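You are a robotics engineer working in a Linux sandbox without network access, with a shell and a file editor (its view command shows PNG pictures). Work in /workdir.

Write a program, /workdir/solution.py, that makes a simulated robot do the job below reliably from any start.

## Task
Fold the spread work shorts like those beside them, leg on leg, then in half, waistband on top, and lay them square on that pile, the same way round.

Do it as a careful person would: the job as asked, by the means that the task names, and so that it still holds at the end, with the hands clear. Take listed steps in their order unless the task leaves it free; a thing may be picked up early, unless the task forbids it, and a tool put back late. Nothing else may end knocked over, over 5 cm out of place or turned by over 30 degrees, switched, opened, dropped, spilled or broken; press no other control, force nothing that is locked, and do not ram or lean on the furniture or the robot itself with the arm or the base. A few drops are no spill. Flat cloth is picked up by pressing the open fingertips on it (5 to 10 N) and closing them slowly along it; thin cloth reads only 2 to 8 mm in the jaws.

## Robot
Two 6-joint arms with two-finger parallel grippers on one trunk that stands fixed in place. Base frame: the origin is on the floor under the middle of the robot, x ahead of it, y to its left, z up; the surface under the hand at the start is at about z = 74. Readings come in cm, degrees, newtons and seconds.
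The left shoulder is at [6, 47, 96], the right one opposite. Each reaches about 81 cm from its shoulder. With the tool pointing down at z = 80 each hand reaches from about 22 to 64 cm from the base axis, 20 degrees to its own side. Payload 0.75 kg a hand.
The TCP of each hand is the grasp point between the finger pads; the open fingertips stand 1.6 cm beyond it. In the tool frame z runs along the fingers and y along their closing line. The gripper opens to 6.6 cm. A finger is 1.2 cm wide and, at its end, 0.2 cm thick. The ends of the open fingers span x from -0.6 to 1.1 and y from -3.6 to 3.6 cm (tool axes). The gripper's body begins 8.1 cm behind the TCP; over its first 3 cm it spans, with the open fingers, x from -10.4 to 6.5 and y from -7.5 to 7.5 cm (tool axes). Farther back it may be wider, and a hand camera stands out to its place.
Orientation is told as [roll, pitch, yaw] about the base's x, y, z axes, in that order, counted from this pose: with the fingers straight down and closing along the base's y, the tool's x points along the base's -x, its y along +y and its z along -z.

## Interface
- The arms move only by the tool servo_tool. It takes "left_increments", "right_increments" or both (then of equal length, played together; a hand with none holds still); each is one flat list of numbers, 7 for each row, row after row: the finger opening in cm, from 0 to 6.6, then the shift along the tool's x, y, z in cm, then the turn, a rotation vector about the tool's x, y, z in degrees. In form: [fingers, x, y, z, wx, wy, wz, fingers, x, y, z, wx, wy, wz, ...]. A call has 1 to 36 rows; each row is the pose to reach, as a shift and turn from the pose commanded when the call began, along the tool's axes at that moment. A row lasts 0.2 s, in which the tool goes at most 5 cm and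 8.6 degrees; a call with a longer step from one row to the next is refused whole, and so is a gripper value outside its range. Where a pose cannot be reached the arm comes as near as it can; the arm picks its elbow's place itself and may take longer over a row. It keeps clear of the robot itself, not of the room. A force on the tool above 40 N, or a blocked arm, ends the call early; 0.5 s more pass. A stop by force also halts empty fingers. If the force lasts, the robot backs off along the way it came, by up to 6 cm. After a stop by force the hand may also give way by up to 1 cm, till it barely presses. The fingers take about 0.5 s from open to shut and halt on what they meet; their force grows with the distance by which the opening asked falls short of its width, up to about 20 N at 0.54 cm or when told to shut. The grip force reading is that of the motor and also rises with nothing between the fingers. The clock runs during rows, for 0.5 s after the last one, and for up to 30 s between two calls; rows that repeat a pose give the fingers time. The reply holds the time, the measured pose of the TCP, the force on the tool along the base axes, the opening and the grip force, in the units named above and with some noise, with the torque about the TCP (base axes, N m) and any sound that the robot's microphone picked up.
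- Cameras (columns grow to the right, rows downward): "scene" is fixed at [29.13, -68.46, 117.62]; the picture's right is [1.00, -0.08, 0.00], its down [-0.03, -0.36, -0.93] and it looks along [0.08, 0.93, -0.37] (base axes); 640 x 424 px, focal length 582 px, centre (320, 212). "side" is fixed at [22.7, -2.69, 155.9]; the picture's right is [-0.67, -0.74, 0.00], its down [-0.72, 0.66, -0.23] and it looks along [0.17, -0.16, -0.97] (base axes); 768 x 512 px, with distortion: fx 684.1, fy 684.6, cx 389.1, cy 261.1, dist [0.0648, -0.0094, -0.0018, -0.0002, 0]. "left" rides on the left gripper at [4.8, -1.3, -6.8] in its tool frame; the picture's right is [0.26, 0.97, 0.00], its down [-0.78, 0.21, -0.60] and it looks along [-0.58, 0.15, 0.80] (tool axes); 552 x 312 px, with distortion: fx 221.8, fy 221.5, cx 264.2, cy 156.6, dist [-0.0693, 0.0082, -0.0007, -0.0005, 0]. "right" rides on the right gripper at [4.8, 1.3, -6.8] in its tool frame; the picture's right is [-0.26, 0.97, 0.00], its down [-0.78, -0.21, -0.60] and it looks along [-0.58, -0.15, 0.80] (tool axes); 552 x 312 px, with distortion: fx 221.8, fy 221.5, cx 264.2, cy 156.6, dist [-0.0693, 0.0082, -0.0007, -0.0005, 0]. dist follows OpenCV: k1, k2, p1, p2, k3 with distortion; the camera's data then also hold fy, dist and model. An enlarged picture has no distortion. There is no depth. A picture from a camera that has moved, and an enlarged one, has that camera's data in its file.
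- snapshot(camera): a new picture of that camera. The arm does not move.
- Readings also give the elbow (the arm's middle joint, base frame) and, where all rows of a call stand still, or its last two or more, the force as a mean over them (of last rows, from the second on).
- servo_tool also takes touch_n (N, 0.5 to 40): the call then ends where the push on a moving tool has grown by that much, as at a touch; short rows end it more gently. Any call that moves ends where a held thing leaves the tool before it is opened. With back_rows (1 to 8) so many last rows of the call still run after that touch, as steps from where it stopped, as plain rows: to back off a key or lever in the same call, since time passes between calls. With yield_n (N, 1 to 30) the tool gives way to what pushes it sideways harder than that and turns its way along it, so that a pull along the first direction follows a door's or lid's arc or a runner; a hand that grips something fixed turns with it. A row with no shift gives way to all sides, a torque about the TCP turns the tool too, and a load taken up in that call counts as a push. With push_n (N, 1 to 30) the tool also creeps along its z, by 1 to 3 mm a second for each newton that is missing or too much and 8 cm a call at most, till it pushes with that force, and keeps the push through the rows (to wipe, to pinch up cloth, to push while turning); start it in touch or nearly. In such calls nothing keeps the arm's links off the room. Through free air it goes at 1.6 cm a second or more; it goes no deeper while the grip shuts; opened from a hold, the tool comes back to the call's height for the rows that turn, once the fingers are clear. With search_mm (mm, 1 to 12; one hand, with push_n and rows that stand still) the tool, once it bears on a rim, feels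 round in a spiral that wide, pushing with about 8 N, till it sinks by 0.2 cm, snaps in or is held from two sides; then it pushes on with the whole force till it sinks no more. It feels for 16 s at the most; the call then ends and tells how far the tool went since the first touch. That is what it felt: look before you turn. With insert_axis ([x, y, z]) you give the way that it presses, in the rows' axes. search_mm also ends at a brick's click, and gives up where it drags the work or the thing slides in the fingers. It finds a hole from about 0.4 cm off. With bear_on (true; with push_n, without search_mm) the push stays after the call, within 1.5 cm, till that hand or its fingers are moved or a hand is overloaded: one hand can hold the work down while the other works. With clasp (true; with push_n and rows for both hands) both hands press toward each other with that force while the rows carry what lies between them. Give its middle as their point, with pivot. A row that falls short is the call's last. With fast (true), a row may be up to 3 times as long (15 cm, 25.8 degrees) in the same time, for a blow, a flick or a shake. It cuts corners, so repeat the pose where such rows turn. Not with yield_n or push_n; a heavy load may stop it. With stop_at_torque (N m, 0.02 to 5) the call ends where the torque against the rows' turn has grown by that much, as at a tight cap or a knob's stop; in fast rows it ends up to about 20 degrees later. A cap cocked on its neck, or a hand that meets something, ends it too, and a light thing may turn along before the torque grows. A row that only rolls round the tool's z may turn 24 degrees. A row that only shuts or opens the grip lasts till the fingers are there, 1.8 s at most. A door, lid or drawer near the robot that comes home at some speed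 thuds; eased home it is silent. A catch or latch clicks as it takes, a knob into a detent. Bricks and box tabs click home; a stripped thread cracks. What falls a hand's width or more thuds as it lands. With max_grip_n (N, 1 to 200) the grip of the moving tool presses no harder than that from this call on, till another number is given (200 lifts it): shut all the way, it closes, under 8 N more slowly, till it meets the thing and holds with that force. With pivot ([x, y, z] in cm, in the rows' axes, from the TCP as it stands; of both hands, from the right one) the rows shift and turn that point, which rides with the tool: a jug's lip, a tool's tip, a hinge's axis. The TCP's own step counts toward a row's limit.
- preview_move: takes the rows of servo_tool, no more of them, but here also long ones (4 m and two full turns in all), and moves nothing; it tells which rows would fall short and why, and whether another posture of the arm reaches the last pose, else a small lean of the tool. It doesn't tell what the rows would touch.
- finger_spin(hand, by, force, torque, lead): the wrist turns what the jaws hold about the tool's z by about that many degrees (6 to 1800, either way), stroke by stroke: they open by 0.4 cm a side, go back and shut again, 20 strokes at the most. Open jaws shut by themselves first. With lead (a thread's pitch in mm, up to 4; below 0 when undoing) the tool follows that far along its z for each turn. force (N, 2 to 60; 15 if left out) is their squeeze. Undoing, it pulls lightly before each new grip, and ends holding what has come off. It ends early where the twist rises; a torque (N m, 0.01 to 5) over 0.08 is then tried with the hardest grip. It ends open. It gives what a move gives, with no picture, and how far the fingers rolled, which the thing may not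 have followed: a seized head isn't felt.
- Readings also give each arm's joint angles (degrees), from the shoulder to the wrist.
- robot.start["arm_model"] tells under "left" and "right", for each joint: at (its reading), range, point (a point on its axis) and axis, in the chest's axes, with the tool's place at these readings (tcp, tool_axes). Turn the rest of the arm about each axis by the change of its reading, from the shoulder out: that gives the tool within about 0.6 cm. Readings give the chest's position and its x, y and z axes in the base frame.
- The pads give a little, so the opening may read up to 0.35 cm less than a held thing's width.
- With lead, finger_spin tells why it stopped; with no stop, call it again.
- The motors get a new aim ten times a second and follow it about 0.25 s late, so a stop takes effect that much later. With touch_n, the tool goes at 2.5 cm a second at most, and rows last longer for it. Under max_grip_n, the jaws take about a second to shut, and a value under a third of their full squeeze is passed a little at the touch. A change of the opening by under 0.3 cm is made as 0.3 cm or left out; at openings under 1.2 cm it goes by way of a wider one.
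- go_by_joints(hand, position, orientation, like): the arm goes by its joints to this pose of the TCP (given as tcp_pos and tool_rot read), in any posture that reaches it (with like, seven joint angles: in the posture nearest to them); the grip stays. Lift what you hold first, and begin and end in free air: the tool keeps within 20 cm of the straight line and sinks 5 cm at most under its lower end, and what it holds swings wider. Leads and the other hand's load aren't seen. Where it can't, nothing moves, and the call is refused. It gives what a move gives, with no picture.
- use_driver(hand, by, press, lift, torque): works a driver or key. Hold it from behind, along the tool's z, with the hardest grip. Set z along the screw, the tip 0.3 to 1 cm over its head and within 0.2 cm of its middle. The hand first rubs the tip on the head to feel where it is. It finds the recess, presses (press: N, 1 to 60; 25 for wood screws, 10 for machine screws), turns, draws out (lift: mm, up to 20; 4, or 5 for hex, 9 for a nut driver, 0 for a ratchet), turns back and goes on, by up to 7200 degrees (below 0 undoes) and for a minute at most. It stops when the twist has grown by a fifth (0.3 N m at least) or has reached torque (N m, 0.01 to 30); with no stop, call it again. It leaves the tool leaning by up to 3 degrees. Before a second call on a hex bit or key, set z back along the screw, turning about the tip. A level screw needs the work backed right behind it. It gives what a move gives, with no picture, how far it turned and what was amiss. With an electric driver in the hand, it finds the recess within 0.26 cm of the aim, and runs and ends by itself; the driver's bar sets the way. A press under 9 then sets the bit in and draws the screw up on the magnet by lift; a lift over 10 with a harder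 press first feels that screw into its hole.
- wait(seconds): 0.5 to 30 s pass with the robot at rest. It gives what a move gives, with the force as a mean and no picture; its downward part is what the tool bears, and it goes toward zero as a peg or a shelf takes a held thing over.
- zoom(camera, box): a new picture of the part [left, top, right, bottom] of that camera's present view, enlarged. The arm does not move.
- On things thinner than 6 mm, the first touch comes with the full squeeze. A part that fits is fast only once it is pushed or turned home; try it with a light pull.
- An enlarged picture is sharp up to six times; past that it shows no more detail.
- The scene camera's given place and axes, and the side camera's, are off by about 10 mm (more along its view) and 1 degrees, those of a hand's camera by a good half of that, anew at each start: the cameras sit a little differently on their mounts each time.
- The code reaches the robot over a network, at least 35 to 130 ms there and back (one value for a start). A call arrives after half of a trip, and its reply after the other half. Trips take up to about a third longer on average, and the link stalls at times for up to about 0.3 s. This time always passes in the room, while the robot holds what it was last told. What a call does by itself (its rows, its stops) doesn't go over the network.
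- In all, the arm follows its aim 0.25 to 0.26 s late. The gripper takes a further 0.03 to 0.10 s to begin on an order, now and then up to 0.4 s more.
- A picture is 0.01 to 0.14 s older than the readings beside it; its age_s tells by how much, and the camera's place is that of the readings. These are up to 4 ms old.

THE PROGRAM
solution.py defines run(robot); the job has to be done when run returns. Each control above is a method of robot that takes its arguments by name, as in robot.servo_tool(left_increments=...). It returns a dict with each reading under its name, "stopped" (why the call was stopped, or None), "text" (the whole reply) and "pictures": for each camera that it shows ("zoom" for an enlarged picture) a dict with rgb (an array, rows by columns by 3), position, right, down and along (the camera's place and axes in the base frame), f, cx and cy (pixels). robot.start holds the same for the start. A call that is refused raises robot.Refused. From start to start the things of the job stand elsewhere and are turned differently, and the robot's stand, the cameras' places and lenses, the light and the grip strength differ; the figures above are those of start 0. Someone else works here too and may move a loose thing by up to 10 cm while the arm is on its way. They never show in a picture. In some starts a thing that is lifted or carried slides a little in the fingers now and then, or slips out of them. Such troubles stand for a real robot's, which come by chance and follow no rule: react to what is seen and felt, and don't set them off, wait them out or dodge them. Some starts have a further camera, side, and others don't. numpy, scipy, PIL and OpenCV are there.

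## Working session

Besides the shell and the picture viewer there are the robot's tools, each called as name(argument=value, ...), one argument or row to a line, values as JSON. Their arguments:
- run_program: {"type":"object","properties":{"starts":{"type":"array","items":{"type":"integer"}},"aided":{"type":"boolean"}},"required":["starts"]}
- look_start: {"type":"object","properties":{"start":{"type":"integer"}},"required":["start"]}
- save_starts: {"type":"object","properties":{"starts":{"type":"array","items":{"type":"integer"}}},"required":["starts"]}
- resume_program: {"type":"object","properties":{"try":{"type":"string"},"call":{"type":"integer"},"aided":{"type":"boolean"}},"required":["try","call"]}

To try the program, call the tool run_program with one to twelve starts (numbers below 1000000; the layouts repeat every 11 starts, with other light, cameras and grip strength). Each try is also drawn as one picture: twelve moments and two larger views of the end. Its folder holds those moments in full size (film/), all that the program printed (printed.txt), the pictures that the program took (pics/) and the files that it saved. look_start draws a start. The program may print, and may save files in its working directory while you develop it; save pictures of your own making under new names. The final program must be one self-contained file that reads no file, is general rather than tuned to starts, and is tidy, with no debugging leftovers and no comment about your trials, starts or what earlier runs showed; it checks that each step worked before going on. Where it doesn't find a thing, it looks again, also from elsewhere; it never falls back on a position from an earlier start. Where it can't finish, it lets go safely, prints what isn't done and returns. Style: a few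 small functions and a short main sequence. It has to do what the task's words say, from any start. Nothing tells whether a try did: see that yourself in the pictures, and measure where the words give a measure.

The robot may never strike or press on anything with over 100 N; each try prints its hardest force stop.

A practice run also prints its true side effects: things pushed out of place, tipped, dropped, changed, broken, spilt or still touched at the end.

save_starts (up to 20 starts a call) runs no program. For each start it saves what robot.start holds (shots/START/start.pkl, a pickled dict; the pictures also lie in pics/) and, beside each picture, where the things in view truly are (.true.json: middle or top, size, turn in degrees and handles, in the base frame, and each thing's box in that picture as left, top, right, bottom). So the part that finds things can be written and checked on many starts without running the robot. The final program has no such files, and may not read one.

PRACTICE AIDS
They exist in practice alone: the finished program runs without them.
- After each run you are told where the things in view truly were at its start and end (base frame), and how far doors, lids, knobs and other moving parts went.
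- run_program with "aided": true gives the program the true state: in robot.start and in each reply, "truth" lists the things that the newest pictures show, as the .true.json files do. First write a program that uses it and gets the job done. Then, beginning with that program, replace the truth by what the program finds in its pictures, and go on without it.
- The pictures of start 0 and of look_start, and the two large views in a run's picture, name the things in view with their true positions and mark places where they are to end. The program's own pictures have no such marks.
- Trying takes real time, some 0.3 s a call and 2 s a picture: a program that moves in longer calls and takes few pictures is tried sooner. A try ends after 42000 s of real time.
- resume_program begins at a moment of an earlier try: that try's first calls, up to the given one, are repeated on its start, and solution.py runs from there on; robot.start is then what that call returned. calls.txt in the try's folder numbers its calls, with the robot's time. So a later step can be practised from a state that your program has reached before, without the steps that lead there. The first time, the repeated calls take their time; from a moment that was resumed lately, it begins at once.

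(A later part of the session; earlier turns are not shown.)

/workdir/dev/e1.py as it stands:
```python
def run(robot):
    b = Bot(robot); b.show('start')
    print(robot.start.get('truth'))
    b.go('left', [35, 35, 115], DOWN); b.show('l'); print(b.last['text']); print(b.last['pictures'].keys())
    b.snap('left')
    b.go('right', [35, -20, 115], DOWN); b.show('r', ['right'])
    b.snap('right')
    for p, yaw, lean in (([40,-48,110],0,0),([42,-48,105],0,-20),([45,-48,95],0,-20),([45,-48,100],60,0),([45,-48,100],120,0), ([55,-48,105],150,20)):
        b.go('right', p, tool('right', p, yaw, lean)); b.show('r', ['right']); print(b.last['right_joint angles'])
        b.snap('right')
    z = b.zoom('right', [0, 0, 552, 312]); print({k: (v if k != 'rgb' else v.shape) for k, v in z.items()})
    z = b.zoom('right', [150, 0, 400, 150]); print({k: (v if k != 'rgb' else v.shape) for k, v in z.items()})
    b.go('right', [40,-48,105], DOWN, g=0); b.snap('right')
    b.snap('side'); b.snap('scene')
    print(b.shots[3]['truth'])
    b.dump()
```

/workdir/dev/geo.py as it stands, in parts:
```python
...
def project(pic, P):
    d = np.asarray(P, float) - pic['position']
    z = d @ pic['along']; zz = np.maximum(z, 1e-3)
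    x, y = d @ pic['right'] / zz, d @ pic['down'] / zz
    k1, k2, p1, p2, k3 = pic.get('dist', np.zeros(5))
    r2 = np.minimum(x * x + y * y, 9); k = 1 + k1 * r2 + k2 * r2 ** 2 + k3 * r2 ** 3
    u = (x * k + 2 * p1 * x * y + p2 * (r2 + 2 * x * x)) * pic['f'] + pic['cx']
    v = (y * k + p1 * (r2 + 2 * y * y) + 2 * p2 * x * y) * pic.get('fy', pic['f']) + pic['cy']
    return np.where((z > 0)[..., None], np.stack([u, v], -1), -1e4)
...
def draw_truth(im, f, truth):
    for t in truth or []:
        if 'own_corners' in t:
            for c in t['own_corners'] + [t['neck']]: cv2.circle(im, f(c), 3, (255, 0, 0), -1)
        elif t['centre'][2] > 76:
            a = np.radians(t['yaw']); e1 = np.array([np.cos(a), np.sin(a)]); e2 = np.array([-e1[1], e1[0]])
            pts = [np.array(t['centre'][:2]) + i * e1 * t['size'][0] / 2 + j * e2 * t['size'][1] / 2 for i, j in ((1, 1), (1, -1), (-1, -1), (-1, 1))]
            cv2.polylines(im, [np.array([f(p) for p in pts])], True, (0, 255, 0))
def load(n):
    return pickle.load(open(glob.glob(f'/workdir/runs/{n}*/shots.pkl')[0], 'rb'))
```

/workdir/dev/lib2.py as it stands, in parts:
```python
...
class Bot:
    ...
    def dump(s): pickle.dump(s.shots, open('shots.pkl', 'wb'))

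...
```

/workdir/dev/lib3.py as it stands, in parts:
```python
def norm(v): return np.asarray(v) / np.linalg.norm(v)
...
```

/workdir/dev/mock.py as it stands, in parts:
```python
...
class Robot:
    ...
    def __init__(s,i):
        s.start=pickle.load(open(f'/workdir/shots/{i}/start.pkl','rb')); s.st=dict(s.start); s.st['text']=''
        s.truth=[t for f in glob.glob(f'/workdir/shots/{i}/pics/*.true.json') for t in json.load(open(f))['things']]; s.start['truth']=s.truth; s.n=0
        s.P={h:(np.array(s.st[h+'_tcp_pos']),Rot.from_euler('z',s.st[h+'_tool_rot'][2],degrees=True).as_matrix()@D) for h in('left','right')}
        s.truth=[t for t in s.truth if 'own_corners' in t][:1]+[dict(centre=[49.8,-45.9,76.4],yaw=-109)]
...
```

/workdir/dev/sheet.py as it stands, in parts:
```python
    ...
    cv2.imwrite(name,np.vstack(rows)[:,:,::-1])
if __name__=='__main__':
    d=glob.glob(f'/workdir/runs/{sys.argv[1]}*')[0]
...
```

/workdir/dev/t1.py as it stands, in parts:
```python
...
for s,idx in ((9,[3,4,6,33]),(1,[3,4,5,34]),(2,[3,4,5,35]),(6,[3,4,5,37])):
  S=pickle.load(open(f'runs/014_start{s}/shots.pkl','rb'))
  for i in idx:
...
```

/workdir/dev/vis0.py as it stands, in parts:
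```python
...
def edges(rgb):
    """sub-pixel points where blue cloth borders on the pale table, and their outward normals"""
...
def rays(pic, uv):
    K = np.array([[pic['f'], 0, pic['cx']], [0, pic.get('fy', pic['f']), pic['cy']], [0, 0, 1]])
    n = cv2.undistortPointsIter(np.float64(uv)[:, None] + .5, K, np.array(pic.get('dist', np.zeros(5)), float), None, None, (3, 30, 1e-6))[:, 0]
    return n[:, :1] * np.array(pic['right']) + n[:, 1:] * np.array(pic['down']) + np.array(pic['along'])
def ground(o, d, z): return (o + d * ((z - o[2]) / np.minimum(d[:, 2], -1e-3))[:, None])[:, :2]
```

View /workdir/view/s.png

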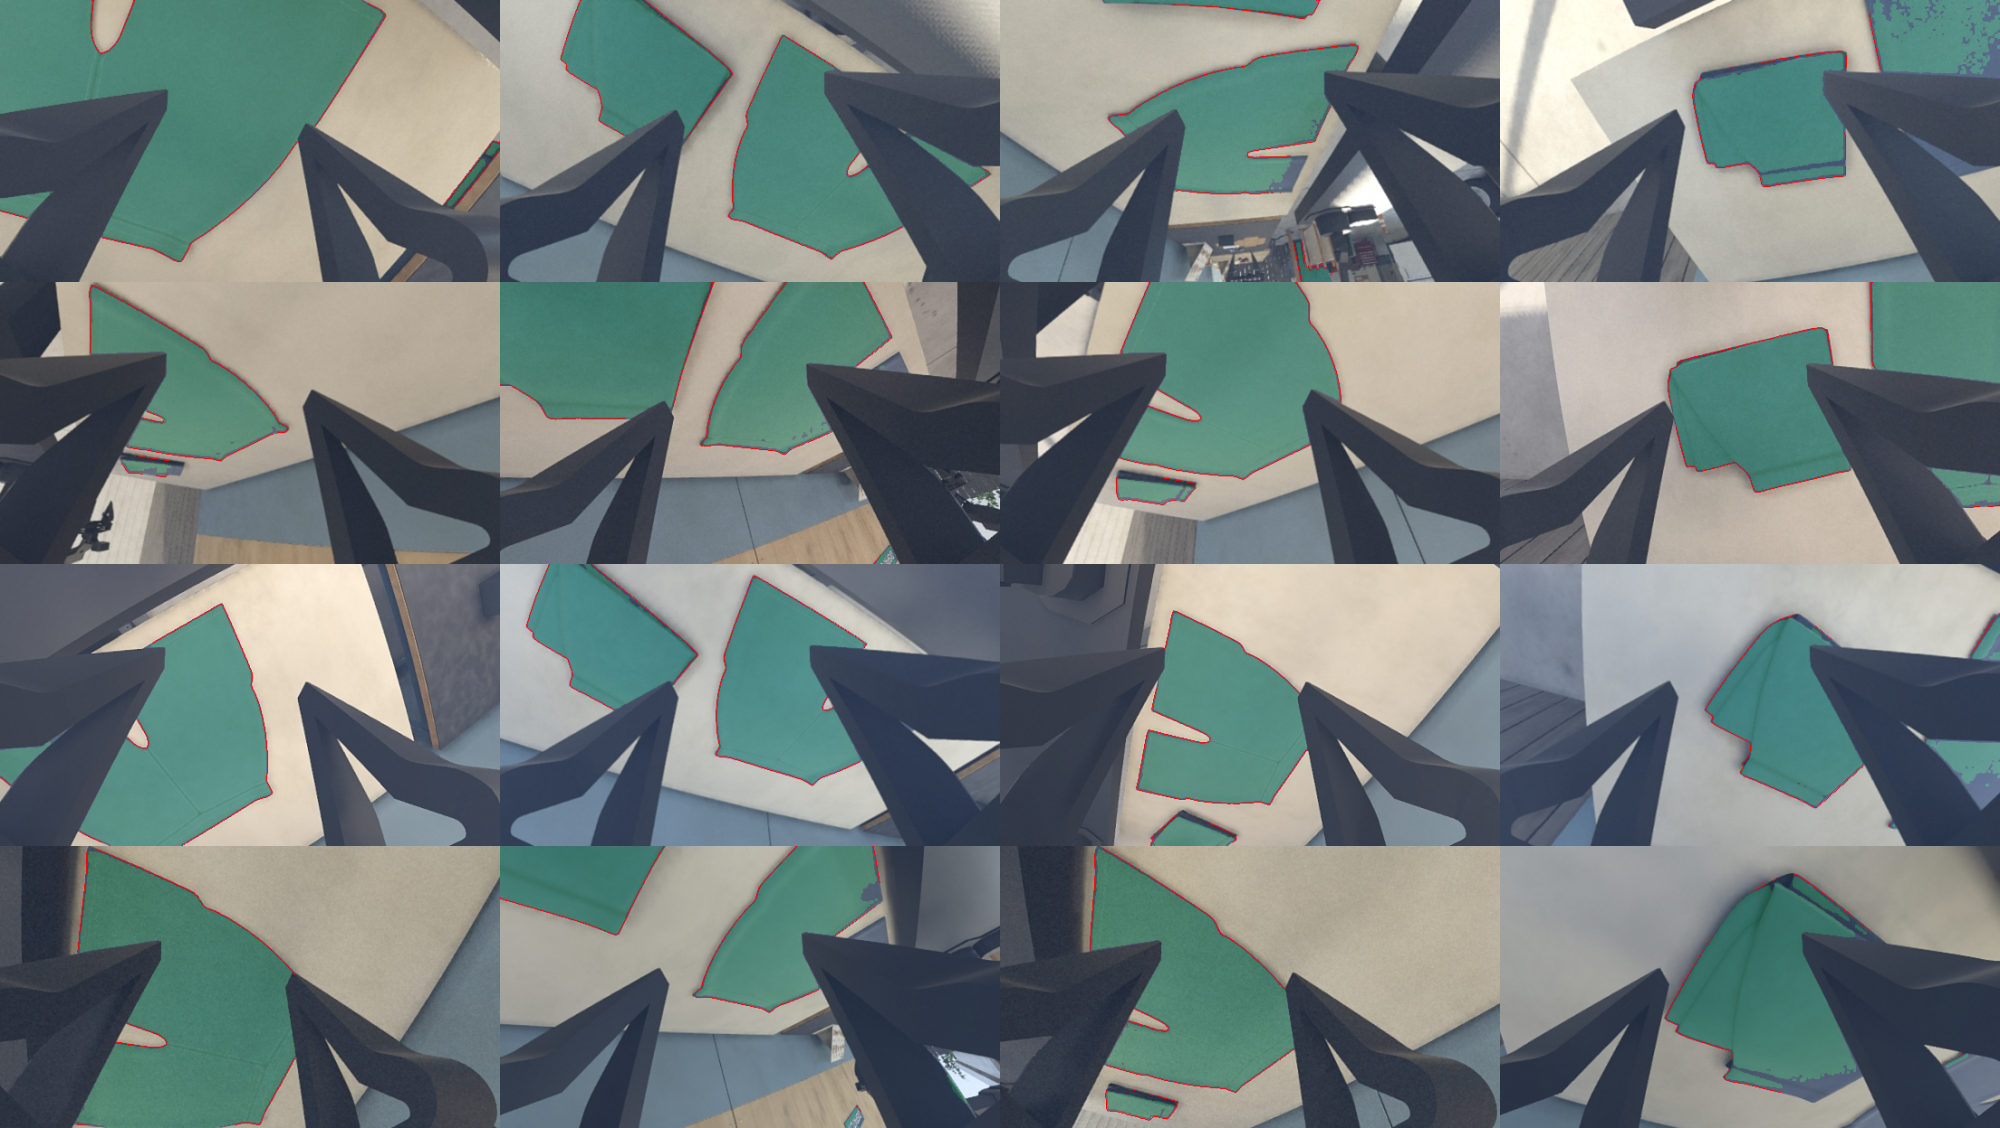

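View /workdir/view/t.png

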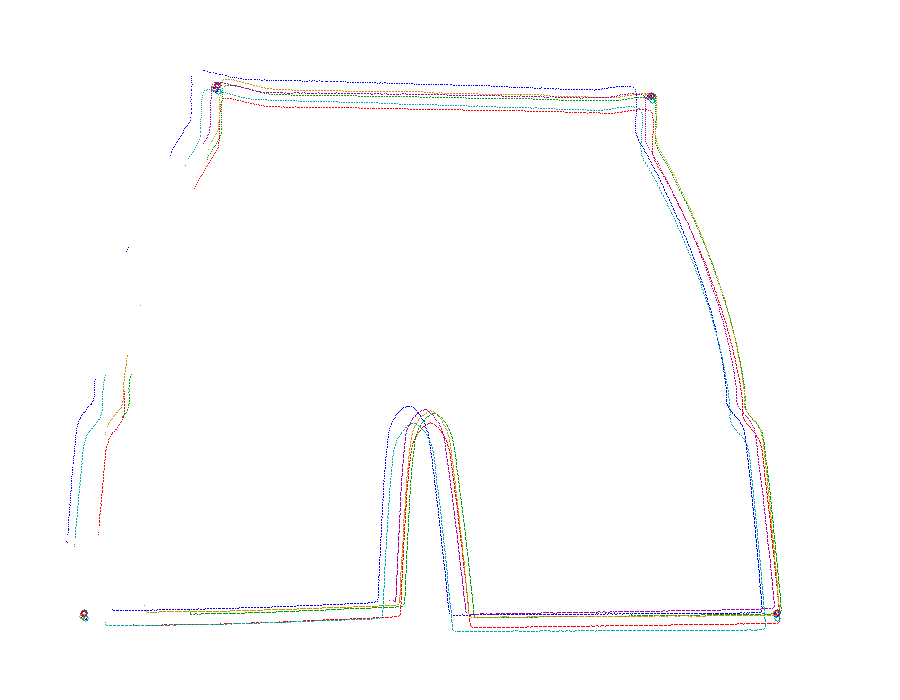

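```bash
cd /workdir && cat > dev/t2.py <<'E'
import sys; sys.path.insert(0,'dev')
from geo import *; from vis0 import *
from scipy.optimize import least_squares
from scipy.spatial import cKDTree
np.set_printoptions(precision=2,suppress=True,linewidth=200)
HALF=np.array([(19,0),(18.3,1.2),(16.5,1.9),(0,3.3),(0,31.7),(17,30.3),(18.9,28.8),(24,28.2),(30,26.9),(36,24.6),(40,22.4),(43.7,19.9),(48,19.65),(47.9,14),(47.9,0)],float)
def dense(poly):
    P=[];N=[];I=[]
    for k,(a,b) in enumerate(zip(poly[:-1],poly[1:])):
        n=int(np.linalg.norm(b-a)/.2)+1; t=(np.arange(n)[:,None]+.5)/n; d=(b-a)/np.linalg.norm(b-a)
        P.append(a+(b-a)*t); N.append(np.tile([-d[1],d[0]],(n,1))); I.append(np.c_[np.full(n,k),t])
    return np.vstack(P),np.vstack(N),np.vstack(I)
def prep(q):
    T=None
    P,N=edges(q['pic']['rgb']); P=P[::3]; N=N[::3]
    if len(P)<40: return
    return dict(d=rays(q['pic'],P),d2=rays(q['pic'],P+N),o=np.array(q['pic']['position']),tcp=np.array(q['state'][q['cam']+'_tcp_pos']),q=q)
def place(v,x,O,th,z=74.6):
    R=Rot.from_rotvec(x[:3],degrees=True).as_matrix(); o=v['tcp']+x[3:6]+R@(v['o']-v['tcp']); A=np.array([[np.cos(th),np.sin(th)],[-np.sin(th),np.cos(th)]])
    G=(ground(o,v['d']@R.T,z)-O)@A.T; G2=(ground(o,v['d2']@R.T,z)-O)@A.T
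    return G,G2-G
def fit(v,O,th,TP,TN,tree):
    x=np.zeros(6)
    for gate,sp in ((8,.05),(5,.05),(3,.2),(2,.5),(1,2),(.7,3),(.7,3)):
        G,dG=place(v,x,O,th); s=np.sign(G[:,1:])*[0,1]+[1,0]; dist,j=tree.query(G*s); n=TN[j]*s; p=TP[j]*s
        pix=np.abs((dG*n).sum(1)); ok=(dist<gate)&((dG*n).sum(1)>.3*np.linalg.norm(dG,axis=1))&(np.linalg.norm(dG,axis=1)<1)
        if ok.sum()<30: return
        w=1/np.hypot(pix*.7,.15)
        r=least_squares(lambda x:np.r_[(((place(v,x,O,th)[0]-p)*n).sum(1)*w)[ok]*.4,x[:3]/5,x[3:]/sp],x,loss='soft_l1'); x=r.x
    cov=np.linalg.inv(r.jac.T@r.jac)
    return x,np.sqrt(np.diag(cov)),np.sqrt(np.mean(r.fun[:-6]**2))/.4,ok,j,G*s
if __name__=='__main__':
  V=[]
  for s in (1,2,4,6,7,9,10):
    S=pickle.load(open(f'runs/014_start{s}/shots.pkl','rb')); C=np.array([t for q in S for t in q['truth'] if 'own_corners' in t][-1]['own_corners'])[:,:2]
    O=(C[0]+C[1])/2; dd=(C[2]+C[3])/2-O; th=np.arctan2(dd[1],dd[0]); O=O+[0,.05]
    for q in S:
        if q['tag'] in('calib','start'):
            v=prep(q)
            if v: v.update(s=s,O=O,th=th); V.append(v)
  for it in range(3):
    TP,TN,TI=dense(HALF); tree=cKDTree(TP); rows=[];rhs=[]
    for v in V:
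        v['fit']=f=fit(v,v['O'],v['th'],TP,TN,tree)
        if f is None or f[2]>1.3: continue
        ok,j,G=f[3:]
        for jj,g in zip(j[ok],G[ok]):
            k,t=int(TI[jj,0]),TI[jj,1]; a=np.zeros((len(HALF),2)); a[k]=TN[jj]*(1-t); a[k+1]=TN[jj]*t; rows.append(a.ravel()); rhs.append((g-TP[jj])@TN[jj])
    lam=np.ones((len(HALF),2))*1.5; lam[[0,-1],1]=1e3; lam[[4,12]]=1e3
    HALF+=np.linalg.lstsq(np.vstack([rows,np.diag(lam.ravel())]),np.r_[rhs,np.zeros(lam.size)],rcond=None)[0].reshape(-1,2)
    print(it,np.std(rhs),len(rhs))
  print(HALF.round(1).tolist())
  out=[]
  for v in V:
    f=v['fit']
    if f is None: continue
    q=v['q']; h=q['cam']; out.append(dict(s=v['s'],h=h,x=f[0],sd=f[1],rms=f[2],n=f[3].sum(),tcp=v['tcp'],rot=q['state'][h+'_tool_rot'],J=q['state'][h+'_joint angles'],tag=q['tag']))
  pickle.dump(out,open('dev/errs.pkl','wb'))
  for o in sorted(out,key=lambda o:(o['s'],o['h'])):
    if o['s'] in (9,2) and o['sd'][3:].max()<.6:
        R=Rot.from_euler('xyz',o['rot'],degrees=True).as_matrix()@np.diag([-1,1,-1])
        print(o['s'],o['h'][0],'w',o['x'][:3],'wt',R.T@o['x'][:3],'dp',o['x'][3:],'sd',o['sd'][[2,3]],'rms %.1f'%o['rms'],np.round(o['J']).astype(int))
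E
python3 dev/t2.py
```

```text
0 0.14195037020305876 36325
1 0.10946775826447122 36357
2 0.10820731939780082 36376
[[19.0, -0.0], [18.2, 1.1], [16.3, 1.9], [0.1, 3.6], [-0.0, 31.7], [16.8, 30.4], [19.2, 28.7], [23.9, 28.3], [29.8, 26.7], [35.5, 24.5], [40.0, 22.3], [43.8, 20.1], [48.0, 19.7], [47.9, 12.9], [47.8, 0.0]]
2 l w [-0.09  1.48  2.27] wt [ 0.13  1.51 -2.25] dp [0.52 0.32 0.16] sd [0.3  0.31] rms 0.4 [40  4  0 90  0 87 40]
2 l w [0.61 0.42 1.74] wt [ 0.61  0.86 -1.57] dp [0.57 0.25 0.16] sd [0.26 0.4 ] rms 0.4 [ 33   6   0  74 -11 124 -15]
2 l w [0.16 0.05 1.44] wt [ 0.28  0.05 -1.42] dp [0.82 0.01 0.37] sd [0.23 0.4 ] rms 0.3 [  6   0   0  70 -10 116 -83]
2 l w [0.04 0.05 1.67] wt [ 0.17 -0.02 -1.67] dp [ 1.03 -0.14  0.47] sd [0.26 0.3 ] rms 0.4 [   0   -1    0   98   -4   83 -100]
2 l w [-0.22  0.27  1.49] wt [ 0.65 -0.14 -1.38] dp [ 0.83  0.34 -0.08] sd [0.26 0.59] rms 0.3 [ 14  16   0  50 -13 120 -65]
2 l w [0.12 1.03 2.05] wt [ 0.66  0.85 -2.03] dp [0.39 0.29 0.28] sd [0.23 0.2 ] rms 0.5 [ 36 -12   0 107   0  88  -5]
2 l w [0.02 0.1  1.92] wt [ 0.36  0.02 -1.89] dp [0.39 0.21 0.05] sd [0.3  0.34] rms 0.4 [ 18  12   0  78  -6  96 -50]
2 l w [-0.16  0.72  1.96] wt [ 0.3   0.04 -2.07] dp [1.16 0.08 0.53] sd [0.33 0.35] rms 0.4 [ -19    0    0  109   14   71 -102]
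2 l w [-0.23  0.55  1.66] wt [ 0.8   0.03 -1.57] dp [0.97 0.27 0.17] sd [0.28 0.46] rms 0.4 [  4  -9   0  81  -7 112 -63]
2 l w [-0.34  0.92  1.88] wt [ 0.61  0.05 -2.03] dp [0.82 0.24 0.37] sd [0.33 0.41] rms 0.3 [ -9 -10   0  93  11  98 -65]
2 l w [0.14 0.29 1.93] wt [ 0.25  0.13 -1.93] dp [ 0.76 -0.12  0.64] sd [0.2  0.21] rms 0.3 [  3 -17   0 111   1  86 -84]
2 l w [-0.37  0.35  1.72] wt [ 0.29 -0.39 -1.73] dp [0.84 0.18 0.15] sd [0.22 0.39] rms 0.4 [ -2  -3   0  75   2 109 -92]
2 l w [-0.28 -0.15  1.75] wt [ 0.5  -0.58 -1.61] dp [ 0.53  0.44 -0.07] sd [0.27 0.34] rms 0.3 [ 30  13   0  81 -14 106 -61]
2 l w [0.09 1.   2.11] wt [ 0.38  0.28 -2.29] dp [0.9  0.08 0.58] sd [0.38 0.31] rms 0.2 [-10  -8   0 114  14  76 -82]
2 l w [-0.19  1.02  2.28] wt [ 0.47  0.48 -2.41] dp [0.43 0.14 0.34] sd [0.24 0.17] rms 0.4 [ 11 -28   0 130   8  72 -34]
2 r w [0.11 0.89 0.14] wt [-0.12  0.89 -0.16] dp [ 0.4  -0.39  0.16] sd [0.32 0.29] rms 0.4 [56 36  0 52  0 94 56]
2 r w [-0.63  1.11  0.06] wt [-0.23  1.25 -0.06] dp [ 0.14 -0.07  0.45] sd [0.24 0.34] rms 0.3 [53 -5  0 90  0 95 13]
2 r w [-0.73  0.83  0.35] wt [-0.39  1.02 -0.38] dp [ 0.07 -0.12  0.12] sd [0.2  0.26] rms 0.4 [ 41  36   0  60  -2  91 -23]
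2 r w [-1.02  1.19  0.48] wt [-0.9   1.26 -0.55] dp [0.43 0.06 0.42] sd [0.27 0.25] rms 0.4 [ 38  17   0  90  -3  78 -39]
2 r w [-1.06  0.84  0.19] wt [-0.41  1.29 -0.19] dp [0.06 0.1  0.4 ] sd [0.35 0.2 ] rms 0.2 [ 56  -7   0 101  -1  75 -12]
2 r w [-0.67  0.93  0.21] wt [ 0.01  1.15 -0.2 ] dp [ 0.19 -0.09  0.3 ] sd [0.25 0.19] rms 0.4 [50 14  0 95  0 68 15]
2 r w [-0.72  0.96  0.54] wt [-0.43  1.21 -0.28] dp [ 0.06 -0.09  0.62] sd [0.33 0.28] rms 0.3 [ 28 -21   0 130  17  52 -29]
2 r w [-1.08  0.86  0.39] wt [-0.7   1.2  -0.35] dp [0.17 0.01 0.41] sd [0.24 0.21] rms 0.4 [ 52  -4   0  99   1  71 -27]
2 r w [-0.86  0.7   0.31] wt [ 0.33  1.05 -0.33] dp [ 0.09 -0.    0.39] sd [0.2  0.15] rms 0.4 [ 57   0   0 111  -3  59  28]
2 r w [-0.76  1.16  0.34] wt [-1.15  0.77 -0.35] dp [ 0.28 -0.05  0.07] sd [0.2  0.24] rms 0.5 [ 39  30   0  59   0  93 -51]
2 r w [-0.48  1.2   0.08] wt [-0.51  1.17 -0.19] dp [ 0.18 -0.11  0.24] sd [0.25 0.4 ] rms 0.3 [ 46  20   0  54  -2 114   0]
2 r w [-0.34  1.39  0.69] wt [-1.3   0.86 -0.34] dp [ 0.39 -0.14  0.41] sd [0.43 0.53] rms 0.4 [  8  -5   0 105  14  77 -64]
2 r w [-0.75  1.23  0.46] wt [-1.29  0.68 -0.42] dp [ 0.3  -0.05  0.28] sd [0.22 0.34] rms 0.4 [ 34   4   0  75   2 101 -59]
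9 l w [-3.19  0.59  1.86] wt [ 3.23  0.61 -1.79] dp [0.09 0.   0.37] sd [0.33 0.41] rms 0.3 [30  3  0 88  0 90 30]
9 l w [-2.98  0.57  2.58] wt [ 3.5   1.11 -1.55] dp [0.15 0.11 0.37] sd [0.23 0.2 ] rms 0.6 [32 27  0 78  7 92 38]
9 l w [-2.23 -0.32  2.71] wt [-0.44 -2.28 -2.66] dp [1.19 0.31 0.31] sd [0.36 0.39] rms 0.5 [ -6  10   0  99   5  73 -95]
9 l w [-1.95 -0.83  2.7 ] wt [-0.56 -2.33 -2.45] dp [0.8  0.52 0.66] sd [0.33 0.3 ] rms 0.3 [-14 -15   0 128  18  69 -83]
9 l w [-2.69  0.73  0.68] wt [ 2.86  0.25 -0.16] dp [-0.5  -0.01  0.26] sd [0.14 0.21] rms 0.3 [ 45  -3   0  77   5 115  36]
9 l w [-2.76 -0.38  2.09] wt [-0.67 -2.66 -2.14] dp [0.81 0.32 0.4 ] sd [0.22 0.3 ] rms 0.4 [ -1  -9   0 102   8  85 -92]
9 l w [-2.86 -0.3   1.34] wt [ 0.75 -2.77 -1.34] dp [0.6  0.11 0.65] sd [0.31 0.29] rms 0.2 [  9 -19   0 107   2  91 -59]
9 l w [-1.44 -1.69  2.08] wt [-1.26 -2.19 -1.7 ] dp [0.77 0.62 0.65] sd [0.4  0.47] rms 0.3 [-36 -22   0 114  16  92 -95]
9 l w [-2.74 -1.02  1.81] wt [-0.3  -2.94 -1.75] dp [0.7  0.26 0.62] sd [0.33 0.33] rms 0.4 [ -8 -16   0 109   0  88 -84]
9 l w [-2.74  0.71  1.47] wt [ 1.93 -2.46 -0.6 ] dp [0.14 0.13 0.26] sd [0.26 0.22] rms 0.3 [ 38  19   0  72  -5 109 -34]
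9 l w [-3.09  0.31  0.58] wt [ 2.49 -1.93  0.1 ] dp [ 0.35  0.61 -0.08] sd [0.21 0.4 ] rms 0.4 [ 27  18   0  53 -13 126 -24]
9 l w [-1.99 -1.13  0.9 ] wt [-0.62 -2.21 -0.91] dp [0.72 0.37 0.88] sd [0.39 0.42] rms 0.3 [-16 -25   0  91   6 112 -88]
9 l w [-2.04 -1.24  1.73] wt [-0.94 -2.31 -1.57] dp [1.07 0.66 0.58] sd [0.45 0.58] rms 0.3 [ -27   -6    0   98   12   90 -100]
9 l w [-2.17 -1.18  2.22] wt [-0.94 -2.41 -2.08] dp [1.05 0.79 0.75] sd [0.43 0.49] rms 0.3 [-26 -13   0 114  15  80 -99]
9 r w [-1.86 -0.11  0.16] wt [ 1.86 -0.1  -0.14] dp [ 0.89 -1.12  0.09] sd [0.26 0.25] rms 0.4 [ 62  25   0  54   0 103  61]
9 r w [-1.89  0.66  0.33] wt [ 1.03  1.73 -0.25] dp [ 0.97 -0.44  0.39] sd [0.21 0.24] rms 0.4 [ 44  -8   0  95  -1 100   3]
9 r w [-0.83  2.42  1.74] wt [-2.95  0.32 -0.88] dp [ 1.07  0.6  -0.1 ] sd [0.38 0.43] rms 0.4 [  8   7   0  95  18  78 -97]
9 r w [-0.8   2.13  0.77] wt [-1.66  1.59 -0.69] dp [ 1.22 -0.07 -0.14] sd [0.34 0.54] rms 0.3 [ 15  10   0  72   2  99 -52]
9 r w [-0.87  2.31  1.14] wt [-2.43  0.99 -0.7 ] dp [ 1.08  0.37 -0.2 ] sd [0.38 0.51] rms 0.4 [  9  21   0  62  10  97 -78]
9 r w [-1.15  1.78  0.38] wt [-1.31  1.62 -0.55] dp [ 1.02 -0.07 -0.28] sd [0.28 0.36] rms 0.3 [ 27  36   0  50  -5  97 -46]
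9 r w [-1.45  1.76  0.57] wt [-1.43  1.86 -0.21] dp [ 1.11 -0.01 -0.01] sd [0.38 0.51] rms 0.3 [ 12   3   0  78  12  93 -62]
9 r w [-1.07  1.88  0.58] wt [-1.12  1.81 -0.69] dp [ 1.24 -0.16  0.21] sd [0.29 0.39] rms 0.4 [ 24  -2   0  87  -3  99 -39]
9 r w [-1.59  1.09  0.38] wt [-0.3   1.9  -0.39] dp [ 1.03 -0.24  0.16] sd [0.33 0.3 ] rms 0.3 [ 43   8   0  72  -1 103 -23]
9 r w [-1.1   2.09  1.03] wt [-2.31  0.91 -0.68] dp [ 0.86  0.19 -0.01] sd [0.24 0.39] rms 0.3 [ 16  -6   0  86   9  95 -77]
9 r w [-1.42  1.46  0.4 ] wt [-0.76  1.9  -0.38] dp [ 0.99 -0.21  0.28] sd [0.3  0.33] rms 0.4 [ 30 -14   0  92   1 100 -35]
9 r w [-1.26  2.1   1.17] wt [-2.32  1.02 -0.96] dp [ 1.    0.25 -0.13] sd [0.21 0.22] rms 0.5 [ 30  12   0  92   5  74 -68]
9 r w [-1.59  1.22  0.82] wt [ 0.06  2.06 -0.68] dp [ 1.07 -0.42  0.02] sd [0.31 0.35] rms 0.4 [ 35  -8   0  94   6  88 -13]
9 r w [-1.51  0.46  0.63] wt [ 1.06  1.31 -0.17] dp [ 0.98 -0.64  0.08] sd [0.2  0.25] rms 0.5 [ 50  22   0  57   9 124  15]
```

```bash
cd /workdir && ls -la . dev runs | head -120
```

```text
.:
total 56
drwxr-xr-x  8 agent agent  4096 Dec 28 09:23 .
drwxr-xr-x 22 root  root   4096 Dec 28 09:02 ..
drwxr-xr-x  2 agent agent  4096 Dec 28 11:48 dev
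-rw-r--r--  1 agent agent   744 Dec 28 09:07 mont.py
drwxr-xr-x  2 agent agent  4096 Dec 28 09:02 pics
drwxr-xr-x 43 agent agent  4096 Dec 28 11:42 runs
drwxr-xr-x 42 agent agent  4096 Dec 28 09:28 shots
-rw-r--r--  1 agent agent 15516 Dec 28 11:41 solution.py
drwxr-xr-x  3 agent agent  4096 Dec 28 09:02 start0
drwxr-xr-x  2 agent agent  4096 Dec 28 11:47 view

dev:
total 344
drwxr-xr-x 2 agent agent   4096 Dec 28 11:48 .
drwxr-xr-x 8 agent agent   4096 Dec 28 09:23 ..
-rw-r--r-- 1 agent agent    537 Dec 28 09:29 build.py
-rw-r--r-- 1 agent agent    947 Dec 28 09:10 e1.py
-rw-r--r-- 1 agent agent    879 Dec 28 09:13 e2.py
-rw-r--r-- 1 agent agent   3565 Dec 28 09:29 e3.py
-rw-r--r-- 1 agent agent   1163 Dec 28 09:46 e4.py
-rw-r--r-- 1 agent agent   3787 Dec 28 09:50 e5.py
-rw-r--r-- 1 agent agent   1756 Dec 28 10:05 e6.py
-rw-r--r-- 1 agent agent   3704 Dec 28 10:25 e7.py
-rw-r--r-- 1 agent agent   1409 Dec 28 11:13 e8.py
-rw-r--r-- 1 agent agent   1843 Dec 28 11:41 e9.py
-rw-r--r-- 1 agent agent  80334 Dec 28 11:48 errs.pkl
-rw-r--r-- 1 agent agent   2049 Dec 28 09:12 geo.py
-rw-r--r-- 1 agent agent   4524 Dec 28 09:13 lib0.py
-rw-r--r-- 1 agent agent   1615 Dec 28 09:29 lib1.py
-rw-r--r-- 1 agent agent   6506 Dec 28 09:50 lib2.py
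-rw-r--r-- 1 agent agent   1915 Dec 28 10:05 lib3.py
-rw-r--r-- 1 agent agent   4096 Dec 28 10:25 lib4.py
-rw-r--r-- 1 agent agent   2503 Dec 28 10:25 mock.py
-rw-r--r-- 1 agent agent    677 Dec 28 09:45 pics.py
-rw-r--r-- 1 agent agent    995 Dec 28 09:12 sheet.py
-rw-r--r-- 1 agent agent   1194 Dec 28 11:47 t1.py
-rw-r--r-- 1 agent agent   3632 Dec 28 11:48 t2.py
-rw-r--r-- 1 agent agent    709 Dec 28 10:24 tops.py
-rw-r--r-- 1 agent agent 151644 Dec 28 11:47 tpl_pts.pkl
-rw-r--r-- 1 agent agent     20 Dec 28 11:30 v.py
-rw-r--r-- 1 agent agent   2100 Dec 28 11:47 vis0.py

runs:
total 172
drwxr-xr-x 43 agent agent 4096 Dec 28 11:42 .
drwxr-xr-x  8 agent agent 4096 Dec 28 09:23 ..
drwxr-xr-x  3 agent agent 4096 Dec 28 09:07 002_start14
drwxr-xr-x  3 agent agent 4096 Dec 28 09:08 003_start10
drwxr-xr-x  4 agent agent 4096 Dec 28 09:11 004_start10
drwxr-xr-x  4 agent agent 4096 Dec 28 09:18 005_start7
drwxr-xr-x  4 agent agent 4096 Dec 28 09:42 007_start18
drwxr-xr-x  4 agent agent 4096 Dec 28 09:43 007_start29
drwxr-xr-x  4 agent agent 4096 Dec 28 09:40 007_start51
drwxr-xr-x  4 agent agent 4096 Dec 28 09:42 007_start62
drwxr-xr-x  4 agent agent 4096 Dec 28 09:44 007_start7
drwxr-xr-x  4 agent agent 4096 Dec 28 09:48 008_start7
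drwxr-xr-x  4 agent agent 4096 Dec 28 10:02 009_start18
drwxr-xr-x  4 agent agent 4096 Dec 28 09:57 009_start29
drwxr-xr-x  4 agent agent 4096 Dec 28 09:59 009_start51
drwxr-xr-x  4 agent agent 4096 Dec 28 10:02 009_start62
drwxr-xr-x  4 agent agent 4096 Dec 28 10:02 009_start7
drwxr-xr-x  4 agent agent 4096 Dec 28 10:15 010_start18
drwxr-xr-x  4 agent agent 4096 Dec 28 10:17 010_start29
drwxr-xr-x  4 agent agent 4096 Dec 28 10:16 010_start51
drwxr-xr-x  4 agent agent 4096 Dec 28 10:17 010_start62
drwxr-xr-x  4 agent agent 4096 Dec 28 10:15 010_start7
drwxr-xr-x  4 agent agent 4096 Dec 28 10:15 010_start84
drwxr-xr-x  4 agent agent 4096 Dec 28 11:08 011_start18
drwxr-xr-x  4 agent agent 4096 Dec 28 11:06 011_start29
drwxr-xr-x  4 agent agent 4096 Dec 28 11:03 011_start51
drwxr-xr-x  4 agent agent 4096 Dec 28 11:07 011_start62
drwxr-xr-x  4 agent agent 4096 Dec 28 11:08 011_start7
drwxr-xr-x  4 agent agent 4096 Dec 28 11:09 011_start84
drwxr-xr-x  4 agent agent 4096 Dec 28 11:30 012_start7
drwxr-xr-x  4 agent agent 4096 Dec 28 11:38 013_start7
drwxr-xr-x  4 agent agent 4096 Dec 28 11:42 014_start0
drwxr-xr-x  4 agent agent 4096 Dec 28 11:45 014_start1
drwxr-xr-x  4 agent agent 4096 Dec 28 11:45 014_start10
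drwxr-xr-x  4 agent agent 4096 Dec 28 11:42 014_start11
drwxr-xr-x  4 agent agent 4096 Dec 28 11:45 014_start2
drwxr-xr-x  4 agent agent 4096 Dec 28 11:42 014_start3
drwxr-xr-x  4 agent agent 4096 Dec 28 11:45 014_start4
drwxr-xr-x  4 agent agent 4096 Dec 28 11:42 014_start5
drwxr-xr-x  4 agent agent 4096 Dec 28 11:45 014_start6
drwxr-xr-x  4 agent agent 4096 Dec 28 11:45 014_start7
drwxr-xr-x  4 agent agent 4096 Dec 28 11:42 014_start8
drwxr-xr-x  4 agent agent 4096 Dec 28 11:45 014_start9
```

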